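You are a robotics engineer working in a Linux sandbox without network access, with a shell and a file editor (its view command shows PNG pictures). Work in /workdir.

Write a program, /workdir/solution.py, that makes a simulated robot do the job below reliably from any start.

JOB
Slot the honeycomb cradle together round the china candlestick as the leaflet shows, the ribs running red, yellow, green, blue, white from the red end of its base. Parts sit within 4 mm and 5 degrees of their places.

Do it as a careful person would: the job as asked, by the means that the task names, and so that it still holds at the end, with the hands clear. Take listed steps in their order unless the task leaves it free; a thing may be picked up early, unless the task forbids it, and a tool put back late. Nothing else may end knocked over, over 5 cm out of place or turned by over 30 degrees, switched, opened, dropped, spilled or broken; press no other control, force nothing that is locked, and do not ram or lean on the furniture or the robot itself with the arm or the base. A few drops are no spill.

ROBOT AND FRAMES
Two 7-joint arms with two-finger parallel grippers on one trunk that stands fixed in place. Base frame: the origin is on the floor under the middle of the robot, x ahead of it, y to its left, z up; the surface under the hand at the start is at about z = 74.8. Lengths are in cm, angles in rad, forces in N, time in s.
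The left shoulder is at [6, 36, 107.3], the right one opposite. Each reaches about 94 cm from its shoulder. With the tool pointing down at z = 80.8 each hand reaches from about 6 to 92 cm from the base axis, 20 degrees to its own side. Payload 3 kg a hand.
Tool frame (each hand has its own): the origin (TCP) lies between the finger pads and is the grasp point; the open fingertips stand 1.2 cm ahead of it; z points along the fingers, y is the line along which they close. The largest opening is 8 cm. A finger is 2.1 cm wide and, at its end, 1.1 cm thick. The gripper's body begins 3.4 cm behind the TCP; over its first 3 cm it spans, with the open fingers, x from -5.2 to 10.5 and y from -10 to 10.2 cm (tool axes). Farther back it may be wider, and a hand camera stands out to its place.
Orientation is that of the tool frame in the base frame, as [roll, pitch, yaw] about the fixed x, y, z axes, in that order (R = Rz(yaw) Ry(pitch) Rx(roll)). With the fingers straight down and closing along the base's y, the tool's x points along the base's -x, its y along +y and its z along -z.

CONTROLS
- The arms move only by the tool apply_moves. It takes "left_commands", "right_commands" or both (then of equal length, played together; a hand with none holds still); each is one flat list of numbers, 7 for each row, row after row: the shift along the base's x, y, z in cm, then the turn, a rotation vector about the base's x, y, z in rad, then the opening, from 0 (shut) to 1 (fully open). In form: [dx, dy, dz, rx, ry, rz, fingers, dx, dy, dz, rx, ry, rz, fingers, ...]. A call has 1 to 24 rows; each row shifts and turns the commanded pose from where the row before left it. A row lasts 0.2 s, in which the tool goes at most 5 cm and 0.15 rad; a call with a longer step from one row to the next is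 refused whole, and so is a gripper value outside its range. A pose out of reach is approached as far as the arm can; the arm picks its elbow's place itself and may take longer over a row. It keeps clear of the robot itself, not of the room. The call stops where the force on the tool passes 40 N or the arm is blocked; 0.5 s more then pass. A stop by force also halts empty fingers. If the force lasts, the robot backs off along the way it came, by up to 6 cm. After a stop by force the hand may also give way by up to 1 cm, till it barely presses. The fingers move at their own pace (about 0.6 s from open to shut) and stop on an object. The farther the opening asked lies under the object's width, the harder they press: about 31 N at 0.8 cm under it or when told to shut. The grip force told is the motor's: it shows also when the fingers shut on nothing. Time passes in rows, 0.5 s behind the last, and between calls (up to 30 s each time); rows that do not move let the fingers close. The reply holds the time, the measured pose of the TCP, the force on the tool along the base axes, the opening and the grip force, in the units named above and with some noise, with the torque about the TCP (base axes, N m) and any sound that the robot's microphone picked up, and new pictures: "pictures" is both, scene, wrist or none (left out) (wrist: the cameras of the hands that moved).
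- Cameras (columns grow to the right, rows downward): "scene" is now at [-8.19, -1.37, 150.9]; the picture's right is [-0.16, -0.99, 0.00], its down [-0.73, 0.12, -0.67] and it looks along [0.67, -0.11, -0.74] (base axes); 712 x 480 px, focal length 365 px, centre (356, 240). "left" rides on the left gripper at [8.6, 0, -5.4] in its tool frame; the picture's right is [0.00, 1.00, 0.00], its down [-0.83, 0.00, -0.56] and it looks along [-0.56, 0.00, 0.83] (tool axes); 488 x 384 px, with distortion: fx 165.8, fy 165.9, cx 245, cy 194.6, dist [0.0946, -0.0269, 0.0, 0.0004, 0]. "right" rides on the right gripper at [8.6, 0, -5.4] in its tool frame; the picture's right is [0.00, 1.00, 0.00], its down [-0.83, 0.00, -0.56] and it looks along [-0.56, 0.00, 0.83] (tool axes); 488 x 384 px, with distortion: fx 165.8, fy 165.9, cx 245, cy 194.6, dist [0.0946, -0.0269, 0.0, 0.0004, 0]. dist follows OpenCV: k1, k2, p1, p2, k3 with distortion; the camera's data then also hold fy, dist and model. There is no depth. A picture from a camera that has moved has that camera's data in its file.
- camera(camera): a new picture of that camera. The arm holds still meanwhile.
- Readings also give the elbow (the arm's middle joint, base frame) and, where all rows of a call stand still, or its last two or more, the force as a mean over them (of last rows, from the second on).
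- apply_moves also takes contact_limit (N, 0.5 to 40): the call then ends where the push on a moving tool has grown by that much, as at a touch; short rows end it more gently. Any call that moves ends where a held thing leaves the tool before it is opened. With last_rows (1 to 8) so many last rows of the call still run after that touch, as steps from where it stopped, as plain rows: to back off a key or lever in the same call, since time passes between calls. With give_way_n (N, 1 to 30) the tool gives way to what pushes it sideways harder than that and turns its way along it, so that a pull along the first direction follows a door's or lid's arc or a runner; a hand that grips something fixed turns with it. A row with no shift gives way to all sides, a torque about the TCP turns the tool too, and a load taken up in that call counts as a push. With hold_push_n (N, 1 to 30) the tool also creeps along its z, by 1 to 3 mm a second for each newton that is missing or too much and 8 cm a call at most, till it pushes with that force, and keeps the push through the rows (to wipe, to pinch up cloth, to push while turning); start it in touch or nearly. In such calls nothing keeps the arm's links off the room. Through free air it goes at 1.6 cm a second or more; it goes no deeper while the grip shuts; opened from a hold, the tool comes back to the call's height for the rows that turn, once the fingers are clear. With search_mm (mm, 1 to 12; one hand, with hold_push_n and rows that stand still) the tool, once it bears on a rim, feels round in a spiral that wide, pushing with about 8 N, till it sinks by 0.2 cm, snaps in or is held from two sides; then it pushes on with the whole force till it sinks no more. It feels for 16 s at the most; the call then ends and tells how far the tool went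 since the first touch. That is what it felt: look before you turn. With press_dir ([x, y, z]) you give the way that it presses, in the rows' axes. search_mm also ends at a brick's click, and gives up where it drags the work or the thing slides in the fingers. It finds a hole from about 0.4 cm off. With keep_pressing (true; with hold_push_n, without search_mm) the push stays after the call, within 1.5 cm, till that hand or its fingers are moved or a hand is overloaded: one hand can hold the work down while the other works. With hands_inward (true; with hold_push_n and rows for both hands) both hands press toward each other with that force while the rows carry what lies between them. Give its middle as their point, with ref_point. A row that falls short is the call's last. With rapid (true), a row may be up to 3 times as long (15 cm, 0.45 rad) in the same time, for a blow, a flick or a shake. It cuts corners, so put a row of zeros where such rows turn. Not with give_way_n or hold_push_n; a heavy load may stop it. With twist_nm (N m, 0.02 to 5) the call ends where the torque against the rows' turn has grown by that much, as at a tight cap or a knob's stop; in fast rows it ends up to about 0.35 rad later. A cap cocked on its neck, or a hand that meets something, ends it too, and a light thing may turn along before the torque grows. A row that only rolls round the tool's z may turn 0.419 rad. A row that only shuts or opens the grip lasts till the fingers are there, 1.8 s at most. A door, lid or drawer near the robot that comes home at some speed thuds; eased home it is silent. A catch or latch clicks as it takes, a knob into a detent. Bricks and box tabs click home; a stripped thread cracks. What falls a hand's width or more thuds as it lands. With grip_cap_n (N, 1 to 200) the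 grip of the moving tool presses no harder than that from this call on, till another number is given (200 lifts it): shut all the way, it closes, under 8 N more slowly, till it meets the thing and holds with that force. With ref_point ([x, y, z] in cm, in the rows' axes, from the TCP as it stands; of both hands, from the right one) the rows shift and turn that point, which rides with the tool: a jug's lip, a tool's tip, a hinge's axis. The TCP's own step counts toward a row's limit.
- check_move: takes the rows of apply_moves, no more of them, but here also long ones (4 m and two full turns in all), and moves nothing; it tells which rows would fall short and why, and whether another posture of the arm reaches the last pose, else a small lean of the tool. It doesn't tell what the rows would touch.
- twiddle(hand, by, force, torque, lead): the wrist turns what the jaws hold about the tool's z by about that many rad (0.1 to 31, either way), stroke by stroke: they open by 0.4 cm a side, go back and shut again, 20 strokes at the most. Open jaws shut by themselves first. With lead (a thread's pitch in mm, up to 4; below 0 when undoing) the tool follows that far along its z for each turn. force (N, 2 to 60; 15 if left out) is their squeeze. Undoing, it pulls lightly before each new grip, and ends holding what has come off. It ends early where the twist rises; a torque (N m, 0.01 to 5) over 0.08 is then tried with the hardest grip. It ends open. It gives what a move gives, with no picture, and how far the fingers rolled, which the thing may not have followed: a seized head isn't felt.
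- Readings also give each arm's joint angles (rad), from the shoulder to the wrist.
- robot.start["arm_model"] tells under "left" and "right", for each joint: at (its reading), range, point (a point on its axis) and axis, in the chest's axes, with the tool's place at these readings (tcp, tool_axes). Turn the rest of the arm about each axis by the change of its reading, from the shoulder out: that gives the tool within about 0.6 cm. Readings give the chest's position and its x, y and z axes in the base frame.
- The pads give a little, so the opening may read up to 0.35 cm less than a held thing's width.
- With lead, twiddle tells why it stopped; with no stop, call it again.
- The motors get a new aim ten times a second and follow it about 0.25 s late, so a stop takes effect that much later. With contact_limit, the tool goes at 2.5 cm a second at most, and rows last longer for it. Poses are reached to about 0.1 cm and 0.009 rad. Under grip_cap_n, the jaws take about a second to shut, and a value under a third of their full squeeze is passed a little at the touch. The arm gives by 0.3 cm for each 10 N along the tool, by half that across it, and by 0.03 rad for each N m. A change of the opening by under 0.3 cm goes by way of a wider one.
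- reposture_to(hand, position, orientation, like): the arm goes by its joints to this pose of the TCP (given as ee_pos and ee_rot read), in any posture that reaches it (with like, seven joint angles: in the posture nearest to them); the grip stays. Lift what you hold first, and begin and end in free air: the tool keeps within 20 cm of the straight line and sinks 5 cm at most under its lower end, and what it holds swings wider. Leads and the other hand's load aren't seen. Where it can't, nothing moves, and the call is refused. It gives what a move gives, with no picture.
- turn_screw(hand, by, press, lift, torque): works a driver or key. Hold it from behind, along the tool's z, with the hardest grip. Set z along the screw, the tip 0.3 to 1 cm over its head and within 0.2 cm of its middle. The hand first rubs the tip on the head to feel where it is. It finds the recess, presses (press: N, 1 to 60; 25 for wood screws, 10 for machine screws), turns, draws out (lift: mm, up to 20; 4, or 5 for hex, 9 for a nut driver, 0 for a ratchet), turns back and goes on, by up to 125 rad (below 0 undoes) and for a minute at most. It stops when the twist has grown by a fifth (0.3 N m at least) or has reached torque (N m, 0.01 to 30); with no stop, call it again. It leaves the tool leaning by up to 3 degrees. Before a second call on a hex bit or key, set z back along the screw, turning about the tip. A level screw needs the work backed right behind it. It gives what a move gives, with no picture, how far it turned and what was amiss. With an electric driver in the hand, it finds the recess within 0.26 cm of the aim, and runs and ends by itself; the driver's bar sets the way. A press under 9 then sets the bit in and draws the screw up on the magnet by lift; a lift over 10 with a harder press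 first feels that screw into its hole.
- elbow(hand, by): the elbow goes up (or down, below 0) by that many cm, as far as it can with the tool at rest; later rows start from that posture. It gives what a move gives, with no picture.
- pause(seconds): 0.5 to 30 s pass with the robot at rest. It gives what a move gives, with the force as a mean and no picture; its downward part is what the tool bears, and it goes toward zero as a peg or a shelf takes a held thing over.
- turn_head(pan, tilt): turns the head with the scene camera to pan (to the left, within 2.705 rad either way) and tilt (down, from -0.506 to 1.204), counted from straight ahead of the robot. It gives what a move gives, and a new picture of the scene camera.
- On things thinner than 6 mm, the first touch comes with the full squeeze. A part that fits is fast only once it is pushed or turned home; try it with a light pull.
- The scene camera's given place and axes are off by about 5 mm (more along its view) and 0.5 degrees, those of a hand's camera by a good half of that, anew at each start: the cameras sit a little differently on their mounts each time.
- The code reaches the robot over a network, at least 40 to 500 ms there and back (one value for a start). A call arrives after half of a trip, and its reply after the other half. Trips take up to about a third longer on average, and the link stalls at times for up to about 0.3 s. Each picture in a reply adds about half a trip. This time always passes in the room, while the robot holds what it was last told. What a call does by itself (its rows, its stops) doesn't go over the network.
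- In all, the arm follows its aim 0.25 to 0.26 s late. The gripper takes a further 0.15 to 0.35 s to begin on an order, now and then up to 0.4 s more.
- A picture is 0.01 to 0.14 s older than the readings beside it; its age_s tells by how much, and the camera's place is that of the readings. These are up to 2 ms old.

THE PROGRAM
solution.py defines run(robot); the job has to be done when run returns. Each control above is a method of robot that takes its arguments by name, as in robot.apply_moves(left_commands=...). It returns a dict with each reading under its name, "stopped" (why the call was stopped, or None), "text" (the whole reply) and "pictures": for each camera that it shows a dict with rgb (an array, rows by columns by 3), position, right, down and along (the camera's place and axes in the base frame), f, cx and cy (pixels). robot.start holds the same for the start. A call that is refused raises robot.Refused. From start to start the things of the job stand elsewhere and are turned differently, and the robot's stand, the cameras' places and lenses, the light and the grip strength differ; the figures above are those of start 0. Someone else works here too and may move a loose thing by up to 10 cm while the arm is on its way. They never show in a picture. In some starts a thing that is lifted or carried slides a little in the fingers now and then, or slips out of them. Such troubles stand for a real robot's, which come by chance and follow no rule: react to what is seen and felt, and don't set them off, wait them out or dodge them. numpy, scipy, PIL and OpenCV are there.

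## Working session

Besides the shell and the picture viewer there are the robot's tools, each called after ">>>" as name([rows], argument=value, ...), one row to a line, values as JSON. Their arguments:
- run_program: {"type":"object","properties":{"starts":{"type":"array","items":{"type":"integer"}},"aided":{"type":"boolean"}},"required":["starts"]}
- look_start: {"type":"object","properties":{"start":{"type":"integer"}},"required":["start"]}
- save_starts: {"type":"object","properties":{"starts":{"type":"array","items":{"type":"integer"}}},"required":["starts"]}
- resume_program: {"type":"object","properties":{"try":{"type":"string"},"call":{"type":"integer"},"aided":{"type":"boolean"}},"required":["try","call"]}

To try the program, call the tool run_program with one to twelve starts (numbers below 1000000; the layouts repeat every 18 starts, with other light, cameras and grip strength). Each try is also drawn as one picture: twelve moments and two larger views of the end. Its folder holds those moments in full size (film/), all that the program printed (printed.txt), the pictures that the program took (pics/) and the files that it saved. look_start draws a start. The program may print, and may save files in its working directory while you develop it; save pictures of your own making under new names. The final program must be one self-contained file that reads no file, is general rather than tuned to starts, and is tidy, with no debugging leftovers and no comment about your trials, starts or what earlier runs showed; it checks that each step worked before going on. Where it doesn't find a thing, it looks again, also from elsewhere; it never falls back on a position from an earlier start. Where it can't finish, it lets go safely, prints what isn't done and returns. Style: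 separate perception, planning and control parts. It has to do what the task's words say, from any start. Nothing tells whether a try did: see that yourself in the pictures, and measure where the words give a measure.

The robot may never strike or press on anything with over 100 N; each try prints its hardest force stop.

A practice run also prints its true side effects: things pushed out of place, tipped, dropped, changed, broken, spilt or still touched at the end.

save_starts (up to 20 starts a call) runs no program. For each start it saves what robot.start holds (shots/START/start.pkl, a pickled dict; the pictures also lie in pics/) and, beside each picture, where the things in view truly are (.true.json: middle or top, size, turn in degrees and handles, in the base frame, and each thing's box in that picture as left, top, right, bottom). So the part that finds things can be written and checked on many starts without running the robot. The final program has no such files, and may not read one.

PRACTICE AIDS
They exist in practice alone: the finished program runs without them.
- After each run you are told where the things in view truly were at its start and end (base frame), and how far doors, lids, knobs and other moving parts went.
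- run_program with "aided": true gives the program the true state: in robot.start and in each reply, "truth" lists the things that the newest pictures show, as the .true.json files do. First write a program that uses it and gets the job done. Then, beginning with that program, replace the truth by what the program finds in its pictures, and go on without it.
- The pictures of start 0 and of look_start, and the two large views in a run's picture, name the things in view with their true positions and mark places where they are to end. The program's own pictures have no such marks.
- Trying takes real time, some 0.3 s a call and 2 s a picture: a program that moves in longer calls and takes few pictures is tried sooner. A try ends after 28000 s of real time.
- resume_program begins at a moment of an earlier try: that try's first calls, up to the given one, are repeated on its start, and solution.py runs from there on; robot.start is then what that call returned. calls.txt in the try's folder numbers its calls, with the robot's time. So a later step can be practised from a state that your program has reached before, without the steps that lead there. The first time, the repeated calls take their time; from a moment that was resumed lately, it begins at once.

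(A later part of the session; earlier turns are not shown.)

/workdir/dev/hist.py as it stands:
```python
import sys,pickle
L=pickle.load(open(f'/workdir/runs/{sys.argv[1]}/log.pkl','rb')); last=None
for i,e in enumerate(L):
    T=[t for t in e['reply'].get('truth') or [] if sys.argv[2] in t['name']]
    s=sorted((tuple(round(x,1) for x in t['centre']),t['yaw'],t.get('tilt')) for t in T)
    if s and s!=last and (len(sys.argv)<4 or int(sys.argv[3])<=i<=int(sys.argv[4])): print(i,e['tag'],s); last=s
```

```bash
cd /workdir; python3 dev/hist.py 011_start27 "side wall" 60 125;  sed -n '/fit ..side wall/,$p' runs/011_start27/dev.txt | cut -c1-130 | head -40; python3 dev/hist.py 011_start30 "side wall" 60 105; sed -n '/fit ..side wall/,$p' runs/011_start30/dev.txt | cut -c1-130 | head -16; cat dev/t_det.py
```

```text
60 survey [((85.5, 16.5, 79.4), -90.0, 0), ((88.6, 16.5, 79.4), -90.0, 0)]
99 pick_up [((85.0, 16.5, 79.4), -90.0, 7), ((87.9, 16.5, 79.4), -90.0, 11)]
100 pick_up [((84.8, 16.6, 81.7), -90.0, 7), ((87.8, 16.5, 79.4), -90.0, 12)]
101 deliver [((84.8, 16.6, 81.8), -90.0, 7), ((87.8, 16.5, 79.4), -90.0, 12)]
102 deliver [((63.3, -9.5, 84.0), -90.0, 1), ((87.8, 16.5, 79.4), -90.0, 12)]
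103 deliver [((63.3, -9.3, 84.1), -90.0, 1), ((87.8, 16.5, 79.4), -90.0, 12)]
104 deliver [((63.4, -9.4, 84.0), -90.0, 0), ((87.8, 16.5, 79.4), -90.0, 12)]
106 lower [((63.4, -9.4, 80.9), -90.0, 1), ((87.8, 16.5, 79.4), -90.0, 12)]
107 let_go [((63.4, -9.4, 80.9), -90.0, 0), ((87.8, 16.5, 79.4), -90.0, 12)]
===== fit ['side wall']
   plan left at [2.25 0.   8.4 ] z [-0.  0. -1.] yaw -90 -90 lean [-6.98  0.01] [0.44 0.01] cost 5.5 stretch 69.4 63.2 bend 0.93 0
  #70 126.5 l look_closely n10 [85.1, 14.05, 88.76] F [0.52, 0.1, 0.18] [0.02, 0.02, -0.01] w 8.0 0.2 q [ 0.2  0.9  0.2  1.2 -0.9 
  #73 129.5 l look_closely n6 [75.75, 13.91, 88.75] F [-0.56, 0.02, -0.23] [0.0, -0.02, 0.0] w 8.0 0.0 q [ 0.2  0.7  0.1  1.7 -1. 
   remeasure 0.17 0
   prepared side wall true off [-0.05 -0.05 -0.02] yaw -90.0 90.1 tilt 0 
  #76 135.6 l pick_up n12 [84.49, 18.78, 87.05] F [0.54, 0.1, 0.08] [0.01, 0.01, -0.02] w 4.0 0.0 q [ 0.1  1.   0.3  1.  -0.3  1. 
  #77 137.2 l pick_up n4 [84.54, 18.72, 87.2] F [-0.03, 0.19, -0.11] [0.0, 0.02, 0.02] w 4.0 0.2 q [ 0.1  1.   0.3  1.  -0.3  1.  
  #78 138.7 l pick_up n4 [84.55, 18.82, 87.19] F [0.05, -0.07, 0.22] [-0.01, 0.02, -0.02] w 4.0 0.1 q [ 0.1  1.   0.3  1.  -0.3  1
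   still 0.05
  #81 142.5 l pick_up n5 [84.53, 18.77, 92.19] F [-1.0, -0.4, 0.4] [0.0, 0.03, -0.02] w 4.0 0.2 q [ 0.1  1.   0.3  1.  -0.3  1.1 -
  #83 149.5 l park n24 [58.37, 12.64, 117.07] F [-0.2, -0.2, -0.3] [-0.02, 0.01, 0.0] w 8.0 0.0 q [ 0.2  0.   0.2  1.8 -0.   1.3  
  #84 153.1 l park n10 [36.99, 39.88, 116.91] F [-0.42, 0.22, -0.02] [-0.02, -0.03, -0.01] w 8.0 0.1 q [ 0.  -0.8 -0.1  2.5 -0.1  
   FAILED pick_up
   plan left at [2.25 0.   8.4 ] z [-0.  0. -1.] yaw -90 -90 lean [-6.98 -0.01] [0.44 0.01] cost 5.5 stretch 69.3 63.2 bend 0.93 0
  #87 169.1 l look_closely n23 [84.95, 13.88, 88.71] F [0.48, -0.43, -0.14] [0.0, -0.03, 0.01] w 8.0 0.0 q [ 0.3  0.9  0.   1.2 -0
  #90 172.3 l look_closely n6 [75.72, 14.06, 88.76] F [-0.44, 0.27, -0.36] [0.04, 0.02, 0.0] w 8.0 0.0 q [ 0.4  0.7 -0.   1.7 -0.9
   remeasure 0.17 0
   prepared side wall true off [-0.05 -0.    0.01] yaw -90.0 90.1 tilt 0 
  #93 179.1 l pick_up n12 [84.57, 18.75, 87.3] F [-0.16, 0.02, -0.06] [0.04, 0.02, 0.02] w 4.01 0.1 q [ 0.1  1.   0.1  1.  -0.2  1
  #94 180.4 l pick_up n3 [84.46, 18.65, 87.04] F [-0.03, -0.4, 0.16] [-0.01, 0.03, -0.01] w 4.01 0.1 q [ 0.1  1.   0.1  1.  -0.2  
  #95 181.8 l pick_up n3 [84.56, 18.8, 87.05] F [-0.08, -0.17, 0.07] [-0.02, -0.04, 0.02] w 4.01 0.1 q [ 0.1  1.   0.1  1.  -0.2  
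   still 0.05
  #98 186.1 l pick_up n8 [84.57, 18.7, 83.16] F [-1.5, -0.6, 1.0] [-0.01, -0.03, -0.02] w 4.01 0.0 q [ 0.1  1.1  0.1  1.  -0.2  0.
  #99 188.0 l pick_up n3 [84.58, 18.68, 83.23] F [0.26, 0.03, 1.72] [0.01, 0.01, 0.0] w 0.93 30.9 q [ 0.1  1.1  0.1  1.  -0.2  0.9
  #100 189.7 l pick_up n4 [84.35, 18.8, 85.54] F [-0.7, -0.4, 0.1] [0.01, -0.01, -0.04] w 0.93 30.6 q [ 0.1  1.   0.1  1.  -0.2  1
  #102 195.4 l deliver n18 [63.35, -7.32, 87.77] F [0.3, 0.4, -0.3] [0.01, 0.01, -0.02] w 0.93 31.0 q [ 0.5  0.8  0.2  1.5 -0.2  0
  #103 196.8 l deliver n3 [63.36, -7.11, 87.86] F [0.12, -0.08, -0.33] [-0.03, 0.0, -0.01] w 0.93 31.4 q [ 0.5  0.8  0.2  1.5 -0.2
  #104 198.4 l deliver n4 [63.43, -7.23, 87.86] F [0.05, -0.29, -0.28] [0.02, 0.0, 0.0] w 0.93 30.8 q [ 0.5  0.8  0.2  1.5 -0.2  0
   held side wall true off [-0.03  0.09 -0.06] yaw -90.0 90.2 tilt 0 
  #106 201.5 l lower n9 [63.49, -7.25, 84.72] F [-0.9, 0.3, 2.7] [0.09, 0.04, -0.02] w 0.93 30.6 q [ 0.5  0.8  0.2  1.5 -0.2  0.9 
  #107 203.2 l let_go n3 [63.4, -7.13, 84.52] F [0.26, -0.01, 0.69] [-0.03, 0.02, -0.01] w 1.82 0.1 q [ 0.5  0.8  0.2  1.5 -0.2  0
  #108 204.8 l let_go n4 [63.44, -7.19, 88.48] F [1.2, 0.0, 0.4] [0.0, 0.03, -0.01] w 1.82 0.1 q [ 0.5  0.7  0.2  1.5 -0.2  1.  -0
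  #110 209.4 l look_closely n12 [62.82, -12.2, 90.16] F [-0.21, -0.12, 0.17] [-0.01, 0.05, -0.01] w 8.02 0.1 q [ 0.7  0.8  0.1  1.
  #113 212.6 l look_closely n6 [53.6, -12.08, 90.28] F [-0.6, 0.09, 0.09] [-0.01, -0.02, 0.0] w 8.02 0.1 q [ 0.8  0.6  0.1  1.7 -0
   seat side wall [ 0.   -0.   -0.37] [-0.01 -0.06  0.08] 0.23
   RESULT side wall true off [ 0.04  0.04 -0.05] yaw -90.0 -90.0 tilt 0 
===== fit ['side wall']
   plan left at [6.75 0.   8.4 ] z [-0.  0. -1.] yaw -90 -90 lean [-9.95 -0.13] [0.44 0.01] cost 6.9 stretch 70.2 69.1 bend 0.91 1
  #117 225.0 l look_closely n13 [87.93, 13.89, 88.73] F [0.68, 0.01, 0.51] [0.0, -0.03, 0.01] w 8.02 0.0 q [ 0.3  1.1  0.1  1.  -0
60 survey [((85.6, 16.5, 79.4), -90.0, 0), ((88.7, 16.5, 79.4), -90.0, 0)]
82 pick_up [((85.6, 16.5, 79.4), -90.0, 0), ((88.6, 16.5, 79.4), -90.0, 0)]
83 pick_up [((85.0, 16.5, 79.4), -90.0, 8), ((87.8, 16.5, 79.4), -90.0, 12)]
84 pick_up [((84.7, 16.4, 81.8), -90.0, 8), ((87.8, 16.5, 79.4), -90.0, 12)]
85 deliver [((84.7, 16.4, 81.7), -90.0, 8), ((87.8, 16.5, 79.4), -90.0, 12)]
86 deliver [((63.3, -9.5, 84.1), -90.0, 1), ((87.8, 16.5, 79.4), -90.0, 12)]
87 held [((63.3, -9.4, 84.1), -90.0, 1), ((87.8, 16.5, 79.4), -90.0, 12)]
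88 lower [((63.4, -9.5, 80.9), -90.0, 1), ((87.8, 16.5, 79.4), -90.0, 12)]
89 let_go [((63.3, -9.5, 80.9), -90.0, 0), ((87.8, 16.5, 79.4), -90.0, 12)]
===== fit ['side wall']
   plan left at [2.25 0.   8.4 ] z [-0.  0. -1.] yaw -90 -90 lean [-6.98 -0.03] [ 0.35 -0.02] cost 5.7 stretch 69.2 63.2 bend 0.92
  #71 125.4 l look_closely n10 [85.01, 13.92, 88.78] F [0.88, 0.58, -0.03] [0.0, 0.02, -0.01] w 7.99 0.0 q [ 0.2  1.   0.3  1.2 -1
  #74 128.3 l look_closely n6 [75.91, 13.83, 88.82] F [-0.75, 0.03, 0.0] [-0.01, -0.02, 0.02] w 7.99 0.1 q [ 0.2  0.7  0.2  1.7 -1
   remeasure 0.14 0
   prepared side wall true off [ 0.05 -0.01  0.01] yaw -90.0 89.9 tilt 0 
  #77 134.1 l pick_up n12 [84.44, 18.74, 87.34] F [-0.02, 0.2, 0.28] [0.03, -0.01, -0.01] w 4.29 0.0 q [ 0.   1.   0.3  1.  -0.4  
  #78 135.7 l pick_up n4 [84.43, 18.74, 87.24] F [-0.29, -0.13, -0.21] [0.03, 0.04, 0.02] w 4.29 0.0 q [ 0.   1.   0.3  1.1 -0.4  
  #79 137.3 l pick_up n4 [84.42, 18.74, 87.26] F [0.21, 0.25, 0.13] [0.0, -0.02, 0.02] w 4.29 0.1 q [ 0.   1.   0.3  1.1 -0.4  1. 
   still 0.08
  #82 141.3 l pick_up n9 [84.48, 18.73, 83.09] F [0.8, 0.2, 0.8] [-0.01, -0.02, -0.02] w 4.29 0.2 q [ 0.   1.1  0.3  1.  -0.4  0.9
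  #83 143.3 l pick_up n3 [84.49, 18.74, 83.18] F [-0.28, 0.05, 1.78] [0.02, 0.02, 0.06] w 0.93 39.0 q [ 0.   1.1  0.3  1.  -0.4  0
  #84 145.1 l pick_up n5 [84.18, 18.68, 85.48] F [0.7, 0.1, -0.1] [0.0, 0.01, 0.03] w 0.93 38.1 q [ 0.   1.   0.3  1.1 -0.4  0.9 -
  #86 150.8 l deliver n18 [63.34, -7.19, 87.85] F [0.1, 0.0, -0.3] [0.0, 0.02, 0.03] w 0.93 39.3 q [ 0.3  0.8  0.4  1.5 -0.4  1.  
   held side wall true off [-0.01  0.03  0.05] yaw -90.0 90.0 tilt 1 
  #88 153.9 l lower n9 [63.38, -7.3, 84.7] F [0.0, -0.1, 1.8] [0.05, 0.0, 0.02] w 0.93 39.2 q [ 0.3  0.9  0.4  1.4 -0.4  0.9 -0.7]
import sys,time; sys.path.insert(0,'/workdir/dev')
from util import *
cal=pickle.load(open('/workdir/dev/cal.pkl','rb'))
for run in sys.argv[1:]:
    R=records(run); n=max(k for k,r in enumerate(R) if r['tag']=='survey')+1
    P=truth_parts(R,n); t=time.time(); tb=[p for p in P if p.kind=='base'][0]
    VV={h:[S.View(r['pic'],r['tool'],r['width'],cal[run,h][0]) for k,r in enumerate(R) if r['cam']==h and (r['tag']=='survey' or (k<n+2 and r['tag']=='inspect'))] for h in S.HANDS}; V=VV['left']+VV['right']
    base=S.find_base([S.View([r for r in R if r['tag']=='scene'][0]['pic'])],(25,90,-45,45))
    o=f"{run} scene {base.pose[:3,3]-tb.pose[:3,3]} {S.heading(base.pose[:3,0]):.0f}"
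    B=S.Bench(base); S.DEBUG=D=[None]; S.read_bench(B,VV)
    o+=f" base {base.pose[:3,3]-tb.pose[:3,3]} {S.heading(base.pose[:3,0]):.1f}"+' %.0fs\n'%(time.time()-t)
    for p in B.parts:
        T=[q for q in P if (q.kind,q.colour)==(p.kind,p.colour)]
        if p.pose is None: o+=f' {p.name} MISSING;'; continue
        e=min(np.linalg.norm(q.pose[:3,3]-p.pose[:3,3]) for q in T)
        riv=[d[1] for d in D[1:] if d[0].colour==p.colour and (p.colour or d[0].kind==p.kind) and S.gap(d[0].solid(),p.solid())<0 and np.linalg.norm(d[0].pose-p.pose)>.7]
        mine=[d[1] for d in D[1:] if d[0].colour==p.colour and np.linalg.norm(d[0].pose-p.pose)<=.7]
        o+=f" {p.kind[0]}{p.colour[:1]} {e:.2f}{'!!' if e>.45 else ''} {100*max(mine+[0]):.0f}/{100*max(riv+[0]):.0f};"
    print(o); S.DEBUG=None; S.find_leaflet(np.vstack([cal[run,h][1] for h in S.HANDS]),B)
```

```bash
cd /workdir; ls; ls dev src runs | head -100; wc -l src/*.py
```

```text
dev
pics
runs
shots
solution.py
src
start0
v
dev:
board.py
cal.pkl
cal0_left.npy
cal0_right.npy
cal2.pkl
cases.py
data.py
elbow.py
exp6.py
hist.py
job7.py
job8.py
lib0.py
lib1.py
lib2.py
logshow.py
mk.sh
mkdev.sh
ortho.py
plantest.py
recorder.py
sfm.py
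shelf.py
show.py
src_v10
t1.py
t2.py
t3.py
t_above.py
t_ba.py
t_cal.py
t_col.py
t_det.py
t_feat.py
t_feat2.py
t_hand.py
t_held.py
t_held2.py
t_lean.py
t_loc.py
t_lu.py
t_ov.py
t_prop.py
t_rim.py
t_seat.py
t_seat2.py
tl.py
trace.py
util.py

runs:
002_start0
003_start0
004_start0
004_start18
005_start10
005_start13
005_start17
005_start5
006_start1
006_start17
006_start2
006_start5
007_start0
007_start1
007_start14
007_start15
007_start4
007_start7
008_start10
008_start11
008_start12
008_start13
008_start16
008_start2
008_start3
008_start5
008_start6
008_start9
009_start16
009_start3
010_start19
010_start20
010_start22
010_start23
010_start24
010_start25
010_start26
010_start29
010_start32
010_start36
011_start21
011_start23
011_start25
011_start26
011_start27
011_start28
011_start29
011_start30
  115 src/a_head.py
  230 src/b_kit.py
  494 src/c_perception.py
  291 src/d_plan.py
   99 src/e_control.py
  333 src/f_job.py
 1562 total
```

```bash
cd /workdir; cat src/a_head.py src/b_kit.py
```

```text
"""Slot the honeycomb cradle together round the china candlestick.

Lengths are in cm and angles in degrees unless a name says otherwise.  A pose is a 4 x 4 matrix in the
robot's base frame.  The file has five sections: geometry, the kit, perception, planning and control,
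followed by the job that ties them together.
"""
import itertools
from dataclasses import dataclass, field, replace
from functools import cache

import cv2
import numpy as np
from scipy import ndimage
from scipy.interpolate import PchipInterpolator
from scipy.optimize import least_squares
from scipy.spatial.transform import Rotation

HANDS = ("left", "right")
SIDE = {"left": 1, "right": -1}
OTHER = {"left": "right", "right": "left"}


class GiveUp(Exception):
    """The job cannot be carried on."""


# ======================================================================================================
# Geometry
# ======================================================================================================

def shift(x=0.0, y=0.0, z=0.0):
    pose = np.eye(4)
    pose[:3, 3] = x, y, z
    return pose


def turn(axis, degrees):
    pose = np.eye(4)
    pose[:3, :3] = Rotation.from_euler(axis, degrees, degrees=True).as_matrix()
    return pose


def make_pose(position, rotation):
    pose = shift(*position)
    pose[:3, :3] = rotation
    return pose


def inverse(pose):
    return make_pose(-pose[:3, :3].T @ pose[:3, 3], pose[:3, :3].T)


def apply(pose, points):
    return np.asarray(points, float) @ pose[:3, :3].T + pose[:3, 3]


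def raised(pose, height):
    return shift(z=height) @ pose


def rotvec(rotation):
    return Rotation.from_matrix(rotation).as_rotvec()


def matrix(vector):
    return Rotation.from_rotvec(vector).as_matrix()


def unit(vectors):
    return vectors / np.maximum(np.linalg.norm(vectors, axis=-1, keepdims=True), 1e-9)


def heading(vector):
    return np.degrees(np.arctan2(vector[1], vector[0]))


def levelled(pose):
    return shift(*pose[:3, 3]) @ turn("z", heading(pose[:3, 0]))


def lean_of(pose):
    """How far a pose is tipped about its own x."""
    return np.degrees(np.arctan2(pose[2, 1], pose[2, 2]))


DOWN = turn("y", 180)  # fingers straight down, closing along y, the camera on the robot's side


def boxes(pose, spans):
    """Boxes given as (x0, x1, y0, y1, z0, z1) in a frame, as rows of centre, half sizes and axes."""
    spans = np.reshape(np.asarray(spans, float), (-1, 3, 2))
    axes = np.tile(pose[:3, :3].T.ravel(), (len(spans), 1))
    return np.hstack([apply(pose, spans.mean(2)), np.diff(spans)[..., 0] / 2, axes])


def gap(first, second, far=3.0):
    """The least clearance between two sets of boxes, below zero where they overlap, at most far."""
    if not len(first) or not len(second):
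        return far
    bounds = [np.einsum("ni,nij->nj", b[:, 3:6], np.abs(b[:, 6:]).reshape(-1, 3, 3)) for b in (first, second)]
    apart = np.abs(first[:, None, :3] - second[:, :3]) - bounds[0][:, None] - bounds[1]
    i, j = np.nonzero(apart.max(2) < far)
    if not len(i):
        return far
    a, b = first[i], second[j]
    axes_a, axes_b = a[:, 6:].reshape(-1, 3, 3), b[:, 6:].reshape(-1, 3, 3)
    crossed = unit(np.cross(axes_a[:, :, None], axes_b[:, None]).reshape(-1, 9, 3))
    normals = np.concatenate([axes_a, axes_b, crossed], 1)
    clear = np.abs(normals @ (a[:, :3] - b[:, :3])[..., None])
    for box, axes in ((a, axes_a), (b, axes_b)):
        clear -= np.abs(normals @ axes.transpose(0, 2, 1)) @ box[:, 3:6, None]
    clear[np.linalg.norm(normals, axis=2) < 0.5] = -np.inf
    return min(far, clear.max(1).min())


# ======================================================================================================
# The kit: shapes of the parts and their places in the cradle
# ======================================================================================================
# The cradle's frame lies in the middle of the base's top, x from the red end to the white end, z up.
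# A board's frame lies in the middle of its lower edge, x along it, y across it, z up.
# The candlestick's frame lies in the middle of its axis, x from the foot to the socket.

COLOURS = ("red", "yellow", "green", "blue", "white")
STATIONS = (-9.0, -4.5, 0.0, 4.5, 9.0)
BOARD = {"wall": (13.3, 9.2), "lower": (7.5, 5.0), "upper": (7.5, 5.2), "rail": (11.2, 3.6)}  # half length, height
WORK_AREA = 25, 95, -50, 50  # from and to along x and along y
BASE_LEVEL = 76.3  # about how high the base's top lies
BENCH_LEVEL, RACK_LEVEL, REST_LEVEL = -2.3, -1.5, 2.0  # from there: the bench, the racks' floors, the candlestick's axis
RACK_LEAN = 11.0  # how far a board can tip in its rack
LEAFLET = 42.0, 27.0  # the board's width and height
STICK_PROFILE = np.array([
    (-11.5, 2.0), (-11.2, 2.08), (-10.3, 1.65), (-9.0, 1.9), (-7.0, 2.5), (-4.8, 2.9), (-2.0, 2.5), (0.0, 2.05),
    (2.0, 1.5), (4.0, 1.13), (6.0, 0.92), (8.3, 0.8), (9.5, 0.9), (10.5, 1.45), (11.5, 1.55)])
BOWS = dict(zip(COLOURS, (2.0, 2.95, 2.3, 1.35, 0.9)))  # radii of the ribs' cut-outs
TAPE = 5.85, 2.4  # where a rib's tapes begin, counted from its middle, and how far down they reach


def outline(kind, colour):
    """The corners of a board's face."""
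    half, height = BOARD[kind]

    def notches(places, depth):
        return [(place + x, z) for place in places for x, z in
                ((-0.85, 0), (-0.55, 0.3), (-0.55, depth), (0.55, depth), (0.55, 0.3), (0.85, 0))]

    bow = [(-BOWS.get(colour, 0) * np.cos(a), BOWS.get(colour, 0) * np.sin(a)) for a in np.linspace(0, np.pi, 9)]
    bottom, top = {"wall": ([], notches(STATIONS, 7.2)), "lower": (notches((-5, 5), 2.0), bow),
                   "upper": (bow, notches((-2.8, 2.8), 0.9)), "rail": (notches(STATIONS, 1.3), [])}[kind]
    return np.array([(-half, 0), *bottom, (half, 0), (half, height), *[(-x, height - z) for x, z in top],
                     (-half, height)])


class Shape:
    """The edges of a thing, as points with directions, and the room that it fills."""

    def __init__(self, lines, bounds):
        self.bounds, points, directions = np.array(bounds, float), [], []
        for a, b in ((np.array(a, float), np.array(b, float)) for line in lines for a, b in zip(line, line[1:])):
            count = int(np.linalg.norm(b - a) / 0.3)
            points += [a + (k + 0.5) / count * (b - a) for k in range(count)]
            directions += [unit(b - a)] * count
        self.points, self.directions = np.array(points), np.array(directions)

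    def edges(self, eye):
        """Points on the edges, each with the way across the edge as seen from the eye."""
        across = np.cross(self.directions, unit(self.points - eye))
        plain = np.linalg.norm(across, axis=1) > 0.25
        return self.points[plain], unit(across[plain])

    def contains(self, points):
        return np.ones(points.shape[:-1], bool)

    def hides(self, points, eye):
        """Which of the points lie behind the thing."""
        ways = np.where(np.abs(eye - points) < 1e-6, 1e-6, eye - points)
        cuts = (self.bounds[:, None] + [[[0.02]], [[-0.02]]] - points) / ways
        enter, leave = np.maximum(cuts.min(0).max(1), 0), np.minimum(cuts.max(0).min(1), 1)
        hidden = leave > enter
        if hidden.any():
            steps = enter[hidden, None] + (leave - enter)[hidden, None] * np.arange(14) / 13
            hidden[hidden] = self.contains(points[hidden, None] + steps[..., None] * ways[hidden, None]).any(1)
        return hidden


class BoardShape(Shape):
    def __init__(self, kind, colour):
        half, height = BOARD[kind]
        corners = outline(kind, colour)
        lines = [[(x, y, z) for x, z in (*corners, corners[0])] for y in (-0.5, 0.5)]
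        lines += [[(x, -0.5, z), (x, 0.5, z)] for x, z in corners if z in (0, height)]
        for end in (-1, 1) if colour else ():
            inner, low = end * TAPE[0], height - TAPE[1]
            lines.append([(inner, -0.5, height), (inner, -0.5, low), (end * half, -0.5, low), (end * half, 0.5, low),
                          (inner, 0.5, low), (inner, 0.5, height), (inner, -0.5, height)])
        super().__init__(lines, [(-half, -0.5, 0), (half, 0.5, height)])
        above_rack = self.points[:, 2] > 1.2
        self.points, self.directions = self.points[above_rack], self.directions[above_rack]
        face = np.zeros((int(height * 50) + 1, int(half * 100) + 1), np.uint8)
        cv2.fillPoly(face, [np.int32((corners + (half, 0)) * 50)], 1)
        self.face = cv2.erode(face, np.ones((5, 5), np.uint8)) > 0

    def contains(self, points):
        cells = ((points - self.bounds[0]) * 50).astype(int)
        return self.face[cells[..., 2], cells[..., 0]]


class StickShape(Shape):
    def __init__(self):
        self.radius = PchipInterpolator(*STICK_PROFILE.T)
        rings = [[(x, r * np.cos(a), r * np.sin(a)) for a in np.linspace(0, 2 * np.pi, 21)]
                 for x, r in STICK_PROFILE[[0, -1]]]
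        super().__init__(rings, [(-11.5, -3, -3), (11.5, 3, 3)])

    def edges(self, eye):
        x = np.tile(np.arange(-11.3, 11.4, 0.2), 2)
        radius, slope = self.radius(x), self.radius(x, 1)
        cosine = (radius + slope * (eye[0] - x)) / np.hypot(*eye[1:])
        angle = np.arctan2(eye[2], eye[1]) + np.repeat((1, -1), len(x) // 2) * np.arccos(np.clip(cosine, -1, 1))
        points = np.column_stack([x, radius * np.cos(angle), radius * np.sin(angle)])[np.abs(cosine) < 1]
        across = unit(np.column_stack([-slope, np.cos(angle), np.sin(angle)]))[np.abs(cosine) < 1]
        return (np.vstack(both) for both in zip(super().edges(eye), (points, across)))

    def contains(self, points):
        return np.hypot(points[..., 1], points[..., 2]) < np.interp(points[..., 0], *STICK_PROFILE.T) - 0.12


def base_shape():
    def rectangle(x0, x1, y0, y1, z):
        return [(x0, y0, z), (x1, y0, z), (x1, y1, z), (x0, y1, z), (x0, y0, z)]

    lines = [rectangle(-14.5, 14.5, -8.5, 8.5, 0), rectangle(-14.25, -11.75, -3.2, 3.2, 0)]
    return Shape(lines, [(-14.5, -8.5, -1.5), (14.5, 8.5, 0)])


@cache
def shape_of(kind, colour):
    return {"base": base_shape, "stick": StickShape}[kind]() if kind not in BOARD else BoardShape(kind, colour)


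@dataclass(eq=False)
class Part:
    kind: str
    colour: str = ""
    pose: np.ndarray = None
    seated: bool = False

    @property
    def name(self):
        names = {"wall": "side wall", "lower": "lower rib", "upper": "upper rib", "rail": "top rail",
                 "stick": "candlestick", "base": "base"}
        return f"{self.colour} {names[self.kind]}".strip()

    @property
    def shape(self):
        return shape_of(self.kind, self.colour)

    @property
    def top(self):
        return apply(self.pose, (0, 0, self.shape.bounds[1, 2]))

    @property
    def width(self):
        """How far apart the fingers stand when they hold it."""
        return 4.05 if self.kind == "stick" else 1.0

    @property
    def sag(self):
        """How far it may swing down between the finger pads."""
        return 25.0 if self.kind == "stick" else 6.0

    def solid(self, pose=None):
        """Boxes that enclose the part."""
        pose = self.pose if pose is None else pose
        if self.kind == "stick":
            return boxes(pose, [(a, b, -r, r, -r, r) for a, b, r in
                                ((-11.5, -8.5, 2.1), (-8.5, -1.0, 2.9), (-1.0, 3.0, 2.3), (3.0, 11.5, 1.55))])
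        if self.kind == "base":
            return boxes(pose, [(-16.5, 16.5, -10.5, 10.5, BENCH_LEVEL, 0), (10.8, 13.8, -6, 6, 0, 1.5),
                                (-13.8, -10.8, -6, 6, 0, 1.5)])
        return boxes(pose, self.shape.bounds.T)


def seats(kind, colour=""):
    """The places of this kind of part in the cradle's frame."""
    if kind == "wall":
        return [shift(y=5.0), shift(y=-5.0)]
    if kind == "rail":
        return [shift(y=2.8, z=8.0), shift(y=-2.8, z=8.0)]
    if kind == "stick":
        return [shift(z=5.0)]
    return [shift(STATIONS[COLOURS.index(colour)], 0, 5.0 if kind == "upper" else 0.0) @ turn("z", 90)]


def sits_well(part, error, leeway):
    """Whether a part that is seen at this pose in its seat's frame can be left as it is."""
    points = part.shape.bounds.mean(0) + np.outer((0, -1, 1), (part.shape.bounds[1, 0], 0, 0))
    moves = apply(error, points) - points
    along, across, up = (0.25, 0.5, 0.75) if part.kind == "stick" else (0.4, 0.4, 0.2)
    return abs(moves[0, 0]) < along + leeway and abs(moves[0, 1]) < across + leeway and moves[:, 2].max() < up + leeway


class Bench:
    """What is known of the work place."""

    def __init__(self, base):
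        self.base, self.fixtures, self.vacated = base, [], []
        self.parts = [Part("wall"), Part("wall"), *(Part("lower", colour) for colour in COLOURS), Part("stick"),
                      *(Part("upper", colour) for colour in COLOURS), Part("rail"), Part("rail")]

    @property
    def cradle(self):
        return self.base.pose

    @property
    def level(self):
        return self.cradle[2, 3]

    @property
    def area(self):
        """The bench's top, from and to along x and along y."""
        return (*self.cradle[0, 3] + (-17, 44), *self.cradle[1, 3] + (-46, 46))

    def with_parts(self, parts):
        """The bench as it would be with these parts on it."""
        other = Bench(self.base)
        other.fixtures, other.parts = self.fixtures, parts
        return other

    def spot(self, ahead, left, up):
        """A point counted from the base's middle, along the robot's axes."""
        return self.cradle[:3, 3] + (ahead, left, up)

    def placed(self, without=None):
        """The things whose places are known."""
        return [part for part in (self.base, *self.parts) if part is not without and part.pose is not None]

    def blanket(self, height):
        """A box over the whole bench, for what may stand there unknown."""
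        return boxes(shift(z=self.level), (*self.area, BENCH_LEVEL, height))

    def obstacles(self, without=None):
        """Boxes of all that stands on the bench.  The space beside the bench's rear part counts as taken."""
        room = boxes(shift(*self.cradle[:3, 3]), [
            (-16, 60, -43, 43, -8, BENCH_LEVEL), (2, 60, 44, 90, -8, 70), (2, 60, -90, -50, -8, 70)])
        return np.vstack([room, *self.fixtures, *(part.solid() for part in self.placed(without))])
```

```bash
cd /workdir; cat src/f_job.py
```

```text
# ======================================================================================================
# The job
# ======================================================================================================

# Views of a hand's half of the bench: ahead of the base, outward, the camera's height, the tool's turn and tilt.
# The many different turns are what tells how the camera sits on the hand.
SURVEY = ((-2, 28, 21, 0, 22), (4, 22, 23, 0, 0), (14, 10, 24, 30, 0), (0, 0, 22, 70, 10), (-2, 26, 20, 90, 34),
          (10, 25, 23, 135, 22), (20, 28, 24, 180, 34), (17, 17, 24, 180, 22), (16, 2, 24, 170, 22), (0, 4, 20, 150, 10))
ENTRY = {"wall": 1.5, "lower": 9.2, "stick": 8.0, "upper": 4.2, "rail": 2.2}  # from the first touch to the seat


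@dataclass
class Touch:
    """How a held part is let down into its seat."""
    nudges: tuple       # offsets along and across it that are tried in turn
    limits: tuple       # ever firmer pushes, in N
    home: float         # how far above its seat it is pushed no further
    near_enough: float  # how far above its seat it may be let go


BOARD_TOUCH = Touch(((0, 0), (0.25, 0), (-0.25, 0), (0, 0.25), (0, -0.25), (0.55, 0), (-0.55, 0)),
                    (6.0, 8.0, 12.0, 16.0), 0.25, 0.95)
STICK_TOUCH = Touch(tuple((-0.15, side) for side in (0, 0.13, -0.13, 0.26, -0.26)), (5.0, 7.0), 1.5, 1.8)


class Job:
    def __init__(self, robot):
        self.arms = Arms(robot)
        self.bench = None
        self.mounts = {}
        self.parked = set()

    # ---------------------------------------------------------------------------------- getting about

    def travel(self, hand, pose, opening=None, load=None, grasp=None):
        """Takes a hand to a pose by a clear route, and tells whether it got there."""
        widest = max(self.arms.width(hand), opening or 0.0)
        way = route(hand, self.arms.pose(hand), pose, self.bench, widest, load, grasp)
        if way is None or not self.arms.can_follow(hand, way):
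            return False
        self.parked.discard(hand)
        return self.arms.move(hand, way, 4.5 if load is None else 3.0, opening)

    def park(self, hand):
        if hand in self.parked:
            return
        if not self.travel(hand, parking(hand, self.bench.cradle[1, 3]), 8.0):
            self.arms.rise(hand, max(2.0, self.bench.level + 24 - self.arms.pose(hand)[2, 3]))
            self.arms.untwist(hand)
            if not self.travel(hand, parking(hand, self.bench.cradle[1, 3]), 8.0):
                return
        self.arms.untwist(hand)
        self.parked.add(hand)

    def park_both(self):
        for hand in HANDS:
            self.park(hand)

    def go(self, hand, pose, opening=None):
        self.park(OTHER[hand])
        return self.travel(hand, pose, opening)

    # ---------------------------------------------------------------------------------- looking

    def view(self, hand):
        return View(self.arms.picture(hand), self.arms.pose(hand), self.arms.width(hand), self.mounts.get(hand))

    def look(self, hand, point, height, yaw=None, tilt=34.0):
        """A list with one view of a point, or with none where the hand cannot get there."""
        yaw = split_yaw(hand, self.arms.pose(hand))[0] if yaw is None else yaw
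        for _ in range(2):
            for pose in itertools.islice(viewpoints(hand, point, height, self.bench, yaw, tilt), 10):
                if self.go(hand, pose, 8.0):
                    return [self.view(hand)]
            self.park(hand)
        return []

    def look_round(self, hand, ahead=0.0):
        return [view for x, y, height, yaw, tilt in SURVEY for view in
                self.look(hand, self.bench.spot(x + ahead, y * SIDE[hand], 0), height, -yaw * SIDE[hand], tilt)]

    def look_closely(self, hand, part, yaw=None):
        """Views from either side of a part."""
        across = part.pose[:3, 1] * np.sign(part.pose[:3, 1] @ (part.top - SHOULDER[hand]))
        views = self.look(hand, part.top + 4 * across, 14.0, yaw)
        short = min([0.0] + [(view.eye - part.top) @ across - 4 for view in views])
        return views + self.look(hand, part.top + (short - 4) * across, 14.0)

    def survey(self):
        """Finds the base with the head's camera, and then everything else with those on the hands."""
        for hand in HANDS:
            x, y, z = self.arms.pose(hand)[:3, 3]
            self.arms.move(hand, [shift(min(x, 45), y, max(z, 108)) @ DOWN, parking(hand, 0.0)])
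        base = find_base([View(self.arms.picture("scene"))], WORK_AREA)
        for pan, tilt in ((0.0, 0.8), (0.4, 0.9), (-0.4, 0.9), (0.0, 1.1)):
            base = base or find_base([View(self.arms.turn_head(pan, tilt))], WORK_AREA)
        if base is None:
            raise GiveUp("the base is not to be seen")
        self.bench = bench = Bench(base)
        bench.fixtures = [bench.blanket(8.0), likely_leaflet(bench)]
        views, clouds = {hand: self.look_round(hand) for hand in reversed(HANDS)}, []
        for hand in HANDS:
            if len(views[hand]) < 5:
                raise GiveUp(f"the {hand} hand cannot get to look at the bench")
            mount, cloud = calibrate(views[hand])
            clouds.append(cloud)
            for view in views[hand]:
                view.camera = view.tool @ mount
        read_bench(bench, views)
        self.mounts = {hand: inverse(views[hand][0].tool) @ views[hand][0].camera for hand in HANDS}
        leaflet = find_leaflet(np.vstack(clouds), bench)
        bench.fixtures = [likely_leaflet(bench) if leaflet is None else leaflet]

    def search(self, part):
        """Looks for a part that is not where it was: round that place first, then all over the bench."""
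        last, part.pose = part.pose, None
        if last is not None:
            x, y, _ = last[:3, 3]
            hand = "left" if y > self.bench.cradle[1, 3] else "right"
            views = [view for dx, dy in ((-8, -7), (-8, 7), (6, 7), (6, -7), (0, 0))
                     for view in self.look(hand, np.array([x + dx, y + dy, self.bench.level]), 23.0)]
            find_parts(self.bench, views, (x - 26, x + 26, y - 26, y + 26), [part] * (len(views) > 1), remeasure)
        for ahead in (0.0, 7.0):
            if part.pose is None:
                views = [view for hand in HANDS for view in self.look_round(hand, ahead)]
                find_parts(self.bench, views, self.bench.area, [part] * (len(views) > 1), remeasure)
        if part.pose is None:
            raise GiveUp(f"the {part.name} is not to be seen standing on the bench")

    # ---------------------------------------------------------------------------------- handling

    def choose(self, part, goals):
        """The best transfer that an arm can follow from where it is, or None."""
        ways = transfers(part, goals, self.bench)
        shortlist = [way for hand in HANDS for way in [way for way in ways if way.hand == hand][:20]]
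        for plan in sorted(shortlist, key=lambda way: way.cost):
            self.park(OTHER[plan.hand])
            there = route(plan.hand, self.arms.pose(plan.hand), plan.approach, self.bench, 8.0)
            onward = there and self.onward(part, plan)
            if onward and self.arms.can_follow(plan.hand, there + onward):
                return plan
        return None

    def onward(self, part, plan):
        """The waypoints of a transfer from the grasp on, or None."""
        way = route(plan.hand, plan.lifted, plan.hover(ENTRY[part.kind]), self.bench, plan.opening, part, plan.grasp)
        return way and [plan.pick, plan.lifted, *way, plan.place]

    def confirm(self, part, plan):
        """Measures the part afresh and tells whether the plan, adjusted to that, still holds."""
        views = self.look_closely(plan.hand, part, split_yaw(plan.hand, plan.pick)[0])
        seen = replace(part)
        if not views or remeasure(seen, views, self.bench.placed(part)) < SURE:
            self.search(part)
            return False
        surprise = np.linalg.norm(seen.top - part.top)
        plan.source, part.pose = seen.pose @ inverse(part.pose) @ plan.source, seen.pose
        return surprise < 0.7

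    def pick_up(self, part, plan, least_support):
        """Tells whether the part hangs in the fingers.  If not, they are empty and clear."""
        arms, hand = self.arms, plan.hand
        if not self.go(hand, plan.approach, plan.opening):
            self.park(hand)
            return False
        arms.align(hand, plan.approach)
        onward = self.onward(part, plan)
        if not (onward and arms.can_follow(hand, onward)
                and support_near(part, self.view(hand), self.bench.placed(part)) > least_support):
            arms.rise(hand, 5.0)
            self.park(hand)
            return False
        if arms.feel(hand, plan.pick, 5.0, 0.5) < 0.5:
            arms.grip(hand, 0.0)
            if self.holds(hand, part) and any(arms.feel(hand, plan.lifted, limit, 0.6) < 0.8 for limit in (12.0, 20.0)):
                if self.holds(hand, part):
                    return True
            else:
                arms.feel(hand, plan.pick, 6.0)
        arms.grip(hand, plan.opening)
        arms.rise(hand, 6.0)
        self.search(part)
        return False

    def holds(self, hand, part):
        return 0.7 < self.arms.width(hand) / part.width < 1.25

    def lower(self, hand, part, plan):
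        """Lets the held part down to its goal, trying a little to the sides where it catches.  Tells if it is down."""
        arms, touch = self.arms, STICK_TOUCH if part.kind == "stick" else BOARD_TOUCH
        for count, nudge in enumerate(touch.nudges):
            target = shift(*plan.goal[:3, :2] @ nudge) @ plan.place
            if count:
                arms.feel(hand, raised(arms.pose(hand), 0.7), 15.0)
                arms.feel(hand, raised(target, arms.pose(hand)[2, 3] - target[2, 3]), 4.0)
            for limit in touch.limits:
                arms.feel(hand, raised(target, -0.3), limit)
                above = arms.pose(hand)[2, 3] - target[2, 3]
                if above < touch.home:
                    break
            if above < touch.near_enough:
                return True
        return False

    def let_go(self, hand, part, clearance):
        self.arms.grip(hand, self.arms.width(hand) + (0.45 if part.kind == "stick" else SLACK + 0.1))
        self.arms.rise(hand, clearance)

    def deliver(self, part, plan):
        """Takes the held part to its goal and tells whether it was left there.  If not, it is put back."""
        arms, hand, hover = self.arms, plan.hand, plan.hover(ENTRY[part.kind])
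        arrived = self.travel(hand, hover, None, part, plan.grasp)
        if arrived and self.holds(hand, part):
            arms.align(hand, hover)
            if self.lower(hand, part, plan) and self.holds(hand, part):
                self.let_go(hand, part, ENTRY[part.kind] + 2.5)
                return True
            arms.feel(hand, hover, 20.0, 0.6)
        if self.holds(hand, part):
            back = replace(plan, goal=plan.source)
            if not self.travel(hand, back.hover(1.0), None, part, plan.grasp):
                raise GiveUp(f"the {part.name} can neither be set in nor be put back")
            arms.align(hand, back.hover(1.0))
            self.lower(hand, part, back)
        else:
            part.pose = arms.pose(hand) @ inverse(plan.grasp)
        self.let_go(hand, part, 6.0)
        self.search(part)
        return False

    def transfer(self, part, goals):
        """Takes a part to one of the goals, by way of another place if need be.  Returns the hand that did it."""
        for attempt in range(8):
            if part.pose is None:
                self.search(part)
            targets, plan = goals, self.choose(part, goals)
            if plan is None:
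                self.park_both()
                plan = self.choose(part, goals)
            if plan is None:
                targets = stepping_stones(part, goals, self.bench)
                plan = self.choose(part, targets)
            if plan is None:
                raise GiveUp(f"no hand can get at the {part.name}")
            if (self.confirm(part, plan) and self.pick_up(part, plan, 0.7 * SURE / (1 + attempt))
                    and self.deliver(part, plan)):
                self.bench.vacated.append(replace(part, pose=levelled(part.pose)))
                part.pose = min(targets, key=lambda goal: np.linalg.norm(goal[:3, 3] - plan.goal[:3, 3]))
                if targets is goals:
                    return plan.hand
        raise GiveUp(f"the {part.name} could not be moved")

    def push(self, hand, start, end, limit):
        """Goes to start with shut fingers, pushes toward end and draws back.  Tells whether the hand got there."""
        above = raised(start, 5.0)
        if not self.go(hand, above, 0.0):
            return False
        self.arms.align(hand, above)
        if self.arms.feel(hand, start, 4.0, 0.6) < 0.4:
            self.arms.feel(hand, end, limit, 0.2)
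            self.arms.move(hand, [start], 1.0)
        self.arms.rise(hand, 6.0)
        return True

    def correct(self, hand, part, seat, error):
        """Presses a board down where it stands high, or shoves the candlestick along to its place."""
        if part.kind == "stick":
            pushes, limit = stick_shoves(seat, error[0, 3]), 4.0
        else:
            ends = apply(seat @ error, part.shape.bounds * (1, 0, 0))
            pushes, limit = [(raised(tool, 1.6), raised(tool, -0.4)) for tool in
                             tamping_poses(hand, part, seat, ends[ends[:, 2].argmax()], self.bench)[:8]], 16.0
        for start, end in pushes:
            if reachable(hand, start) and self.push(hand, start, end, limit):
                return

    # ---------------------------------------------------------------------------------- the leaflet's steps

    def free_rails(self):
        """Stands a rail elsewhere if the growing cradle would shut it in."""
        for rail in [part for part in self.bench.parts if part.kind == "rail" and part.pose is not None]:
            if shut_in(rail, rail.pose, self.bench):
                spots = [spot for spot in standing_spots(rail, self.bench) if not shut_in(rail, spot, self.bench)]
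                if spots:
                    hand = self.transfer(rail, spots)
                    if remeasure(rail, self.look_closely(hand, rail), self.bench.placed(rail)) < SURE:
                        self.search(rail)

    def fit(self, part):
        """Sets a part into the cradle and makes sure that it sits there."""
        taken = [other.pose for other in self.bench.parts if other.seated and other.kind == part.kind]
        places = [self.bench.cradle @ seat for seat in seats(part.kind, part.colour)]
        places = [place for place in places if not any(np.allclose(place, pose) for pose in taken)]
        hand = self.transfer(part, sorted(places, key=lambda place: -place[0, 3]))
        for attempt in range(4):
            views = self.look_closely(hand, part)
            error = seat_error(part, views, self.bench.placed(part)) if views else None
            if error is not None:
                part.seated = sits_well(part, error, attempt * (0.15 if part.kind == "stick" else 0.05))
                if part.seated:
                    return
                self.correct(hand, part, part.pose, error)
        raise GiveUp(f"the {part.name} does not sit in its place")

    def assemble(self):
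        self.survey()
        self.free_rails()
        for kind in ("wall", "lower", "stick", "upper", "rail"):
            parts = [part for part in self.bench.parts if part.kind == kind]
            if kind in ("wall", "rail"):
                parts.sort(key=lambda part: np.inf if part.pose is None else part.pose[0, 3])
            for part in parts:
                self.fit(part)

    def finish(self):
        """Sets down whatever a hand still holds, and takes both hands away."""
        for hand in HANDS if self.bench else ():
            if self.arms.opening[hand] == 0 and self.arms.width(hand) > 0.5:
                self.arms.feel(hand, raised(self.arms.pose(hand), -25.0), 4.0, 0.6)
                self.arms.grip(hand, self.arms.width(hand) + SLACK)
                self.arms.rise(hand, 12.0)
            self.park(hand)


def run(robot):
    job = Job(robot)
    try:
        job.assemble()
        print("The cradle stands round the candlestick.")
    except (GiveUp, robot.Refused) as trouble:
        parts = job.bench.parts if job.bench else []
        print(f"Stopped: {trouble}.  Not in place:", ", ".join(p.name for p in parts if not p.seated) or "all parts")
    job.finish()
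```

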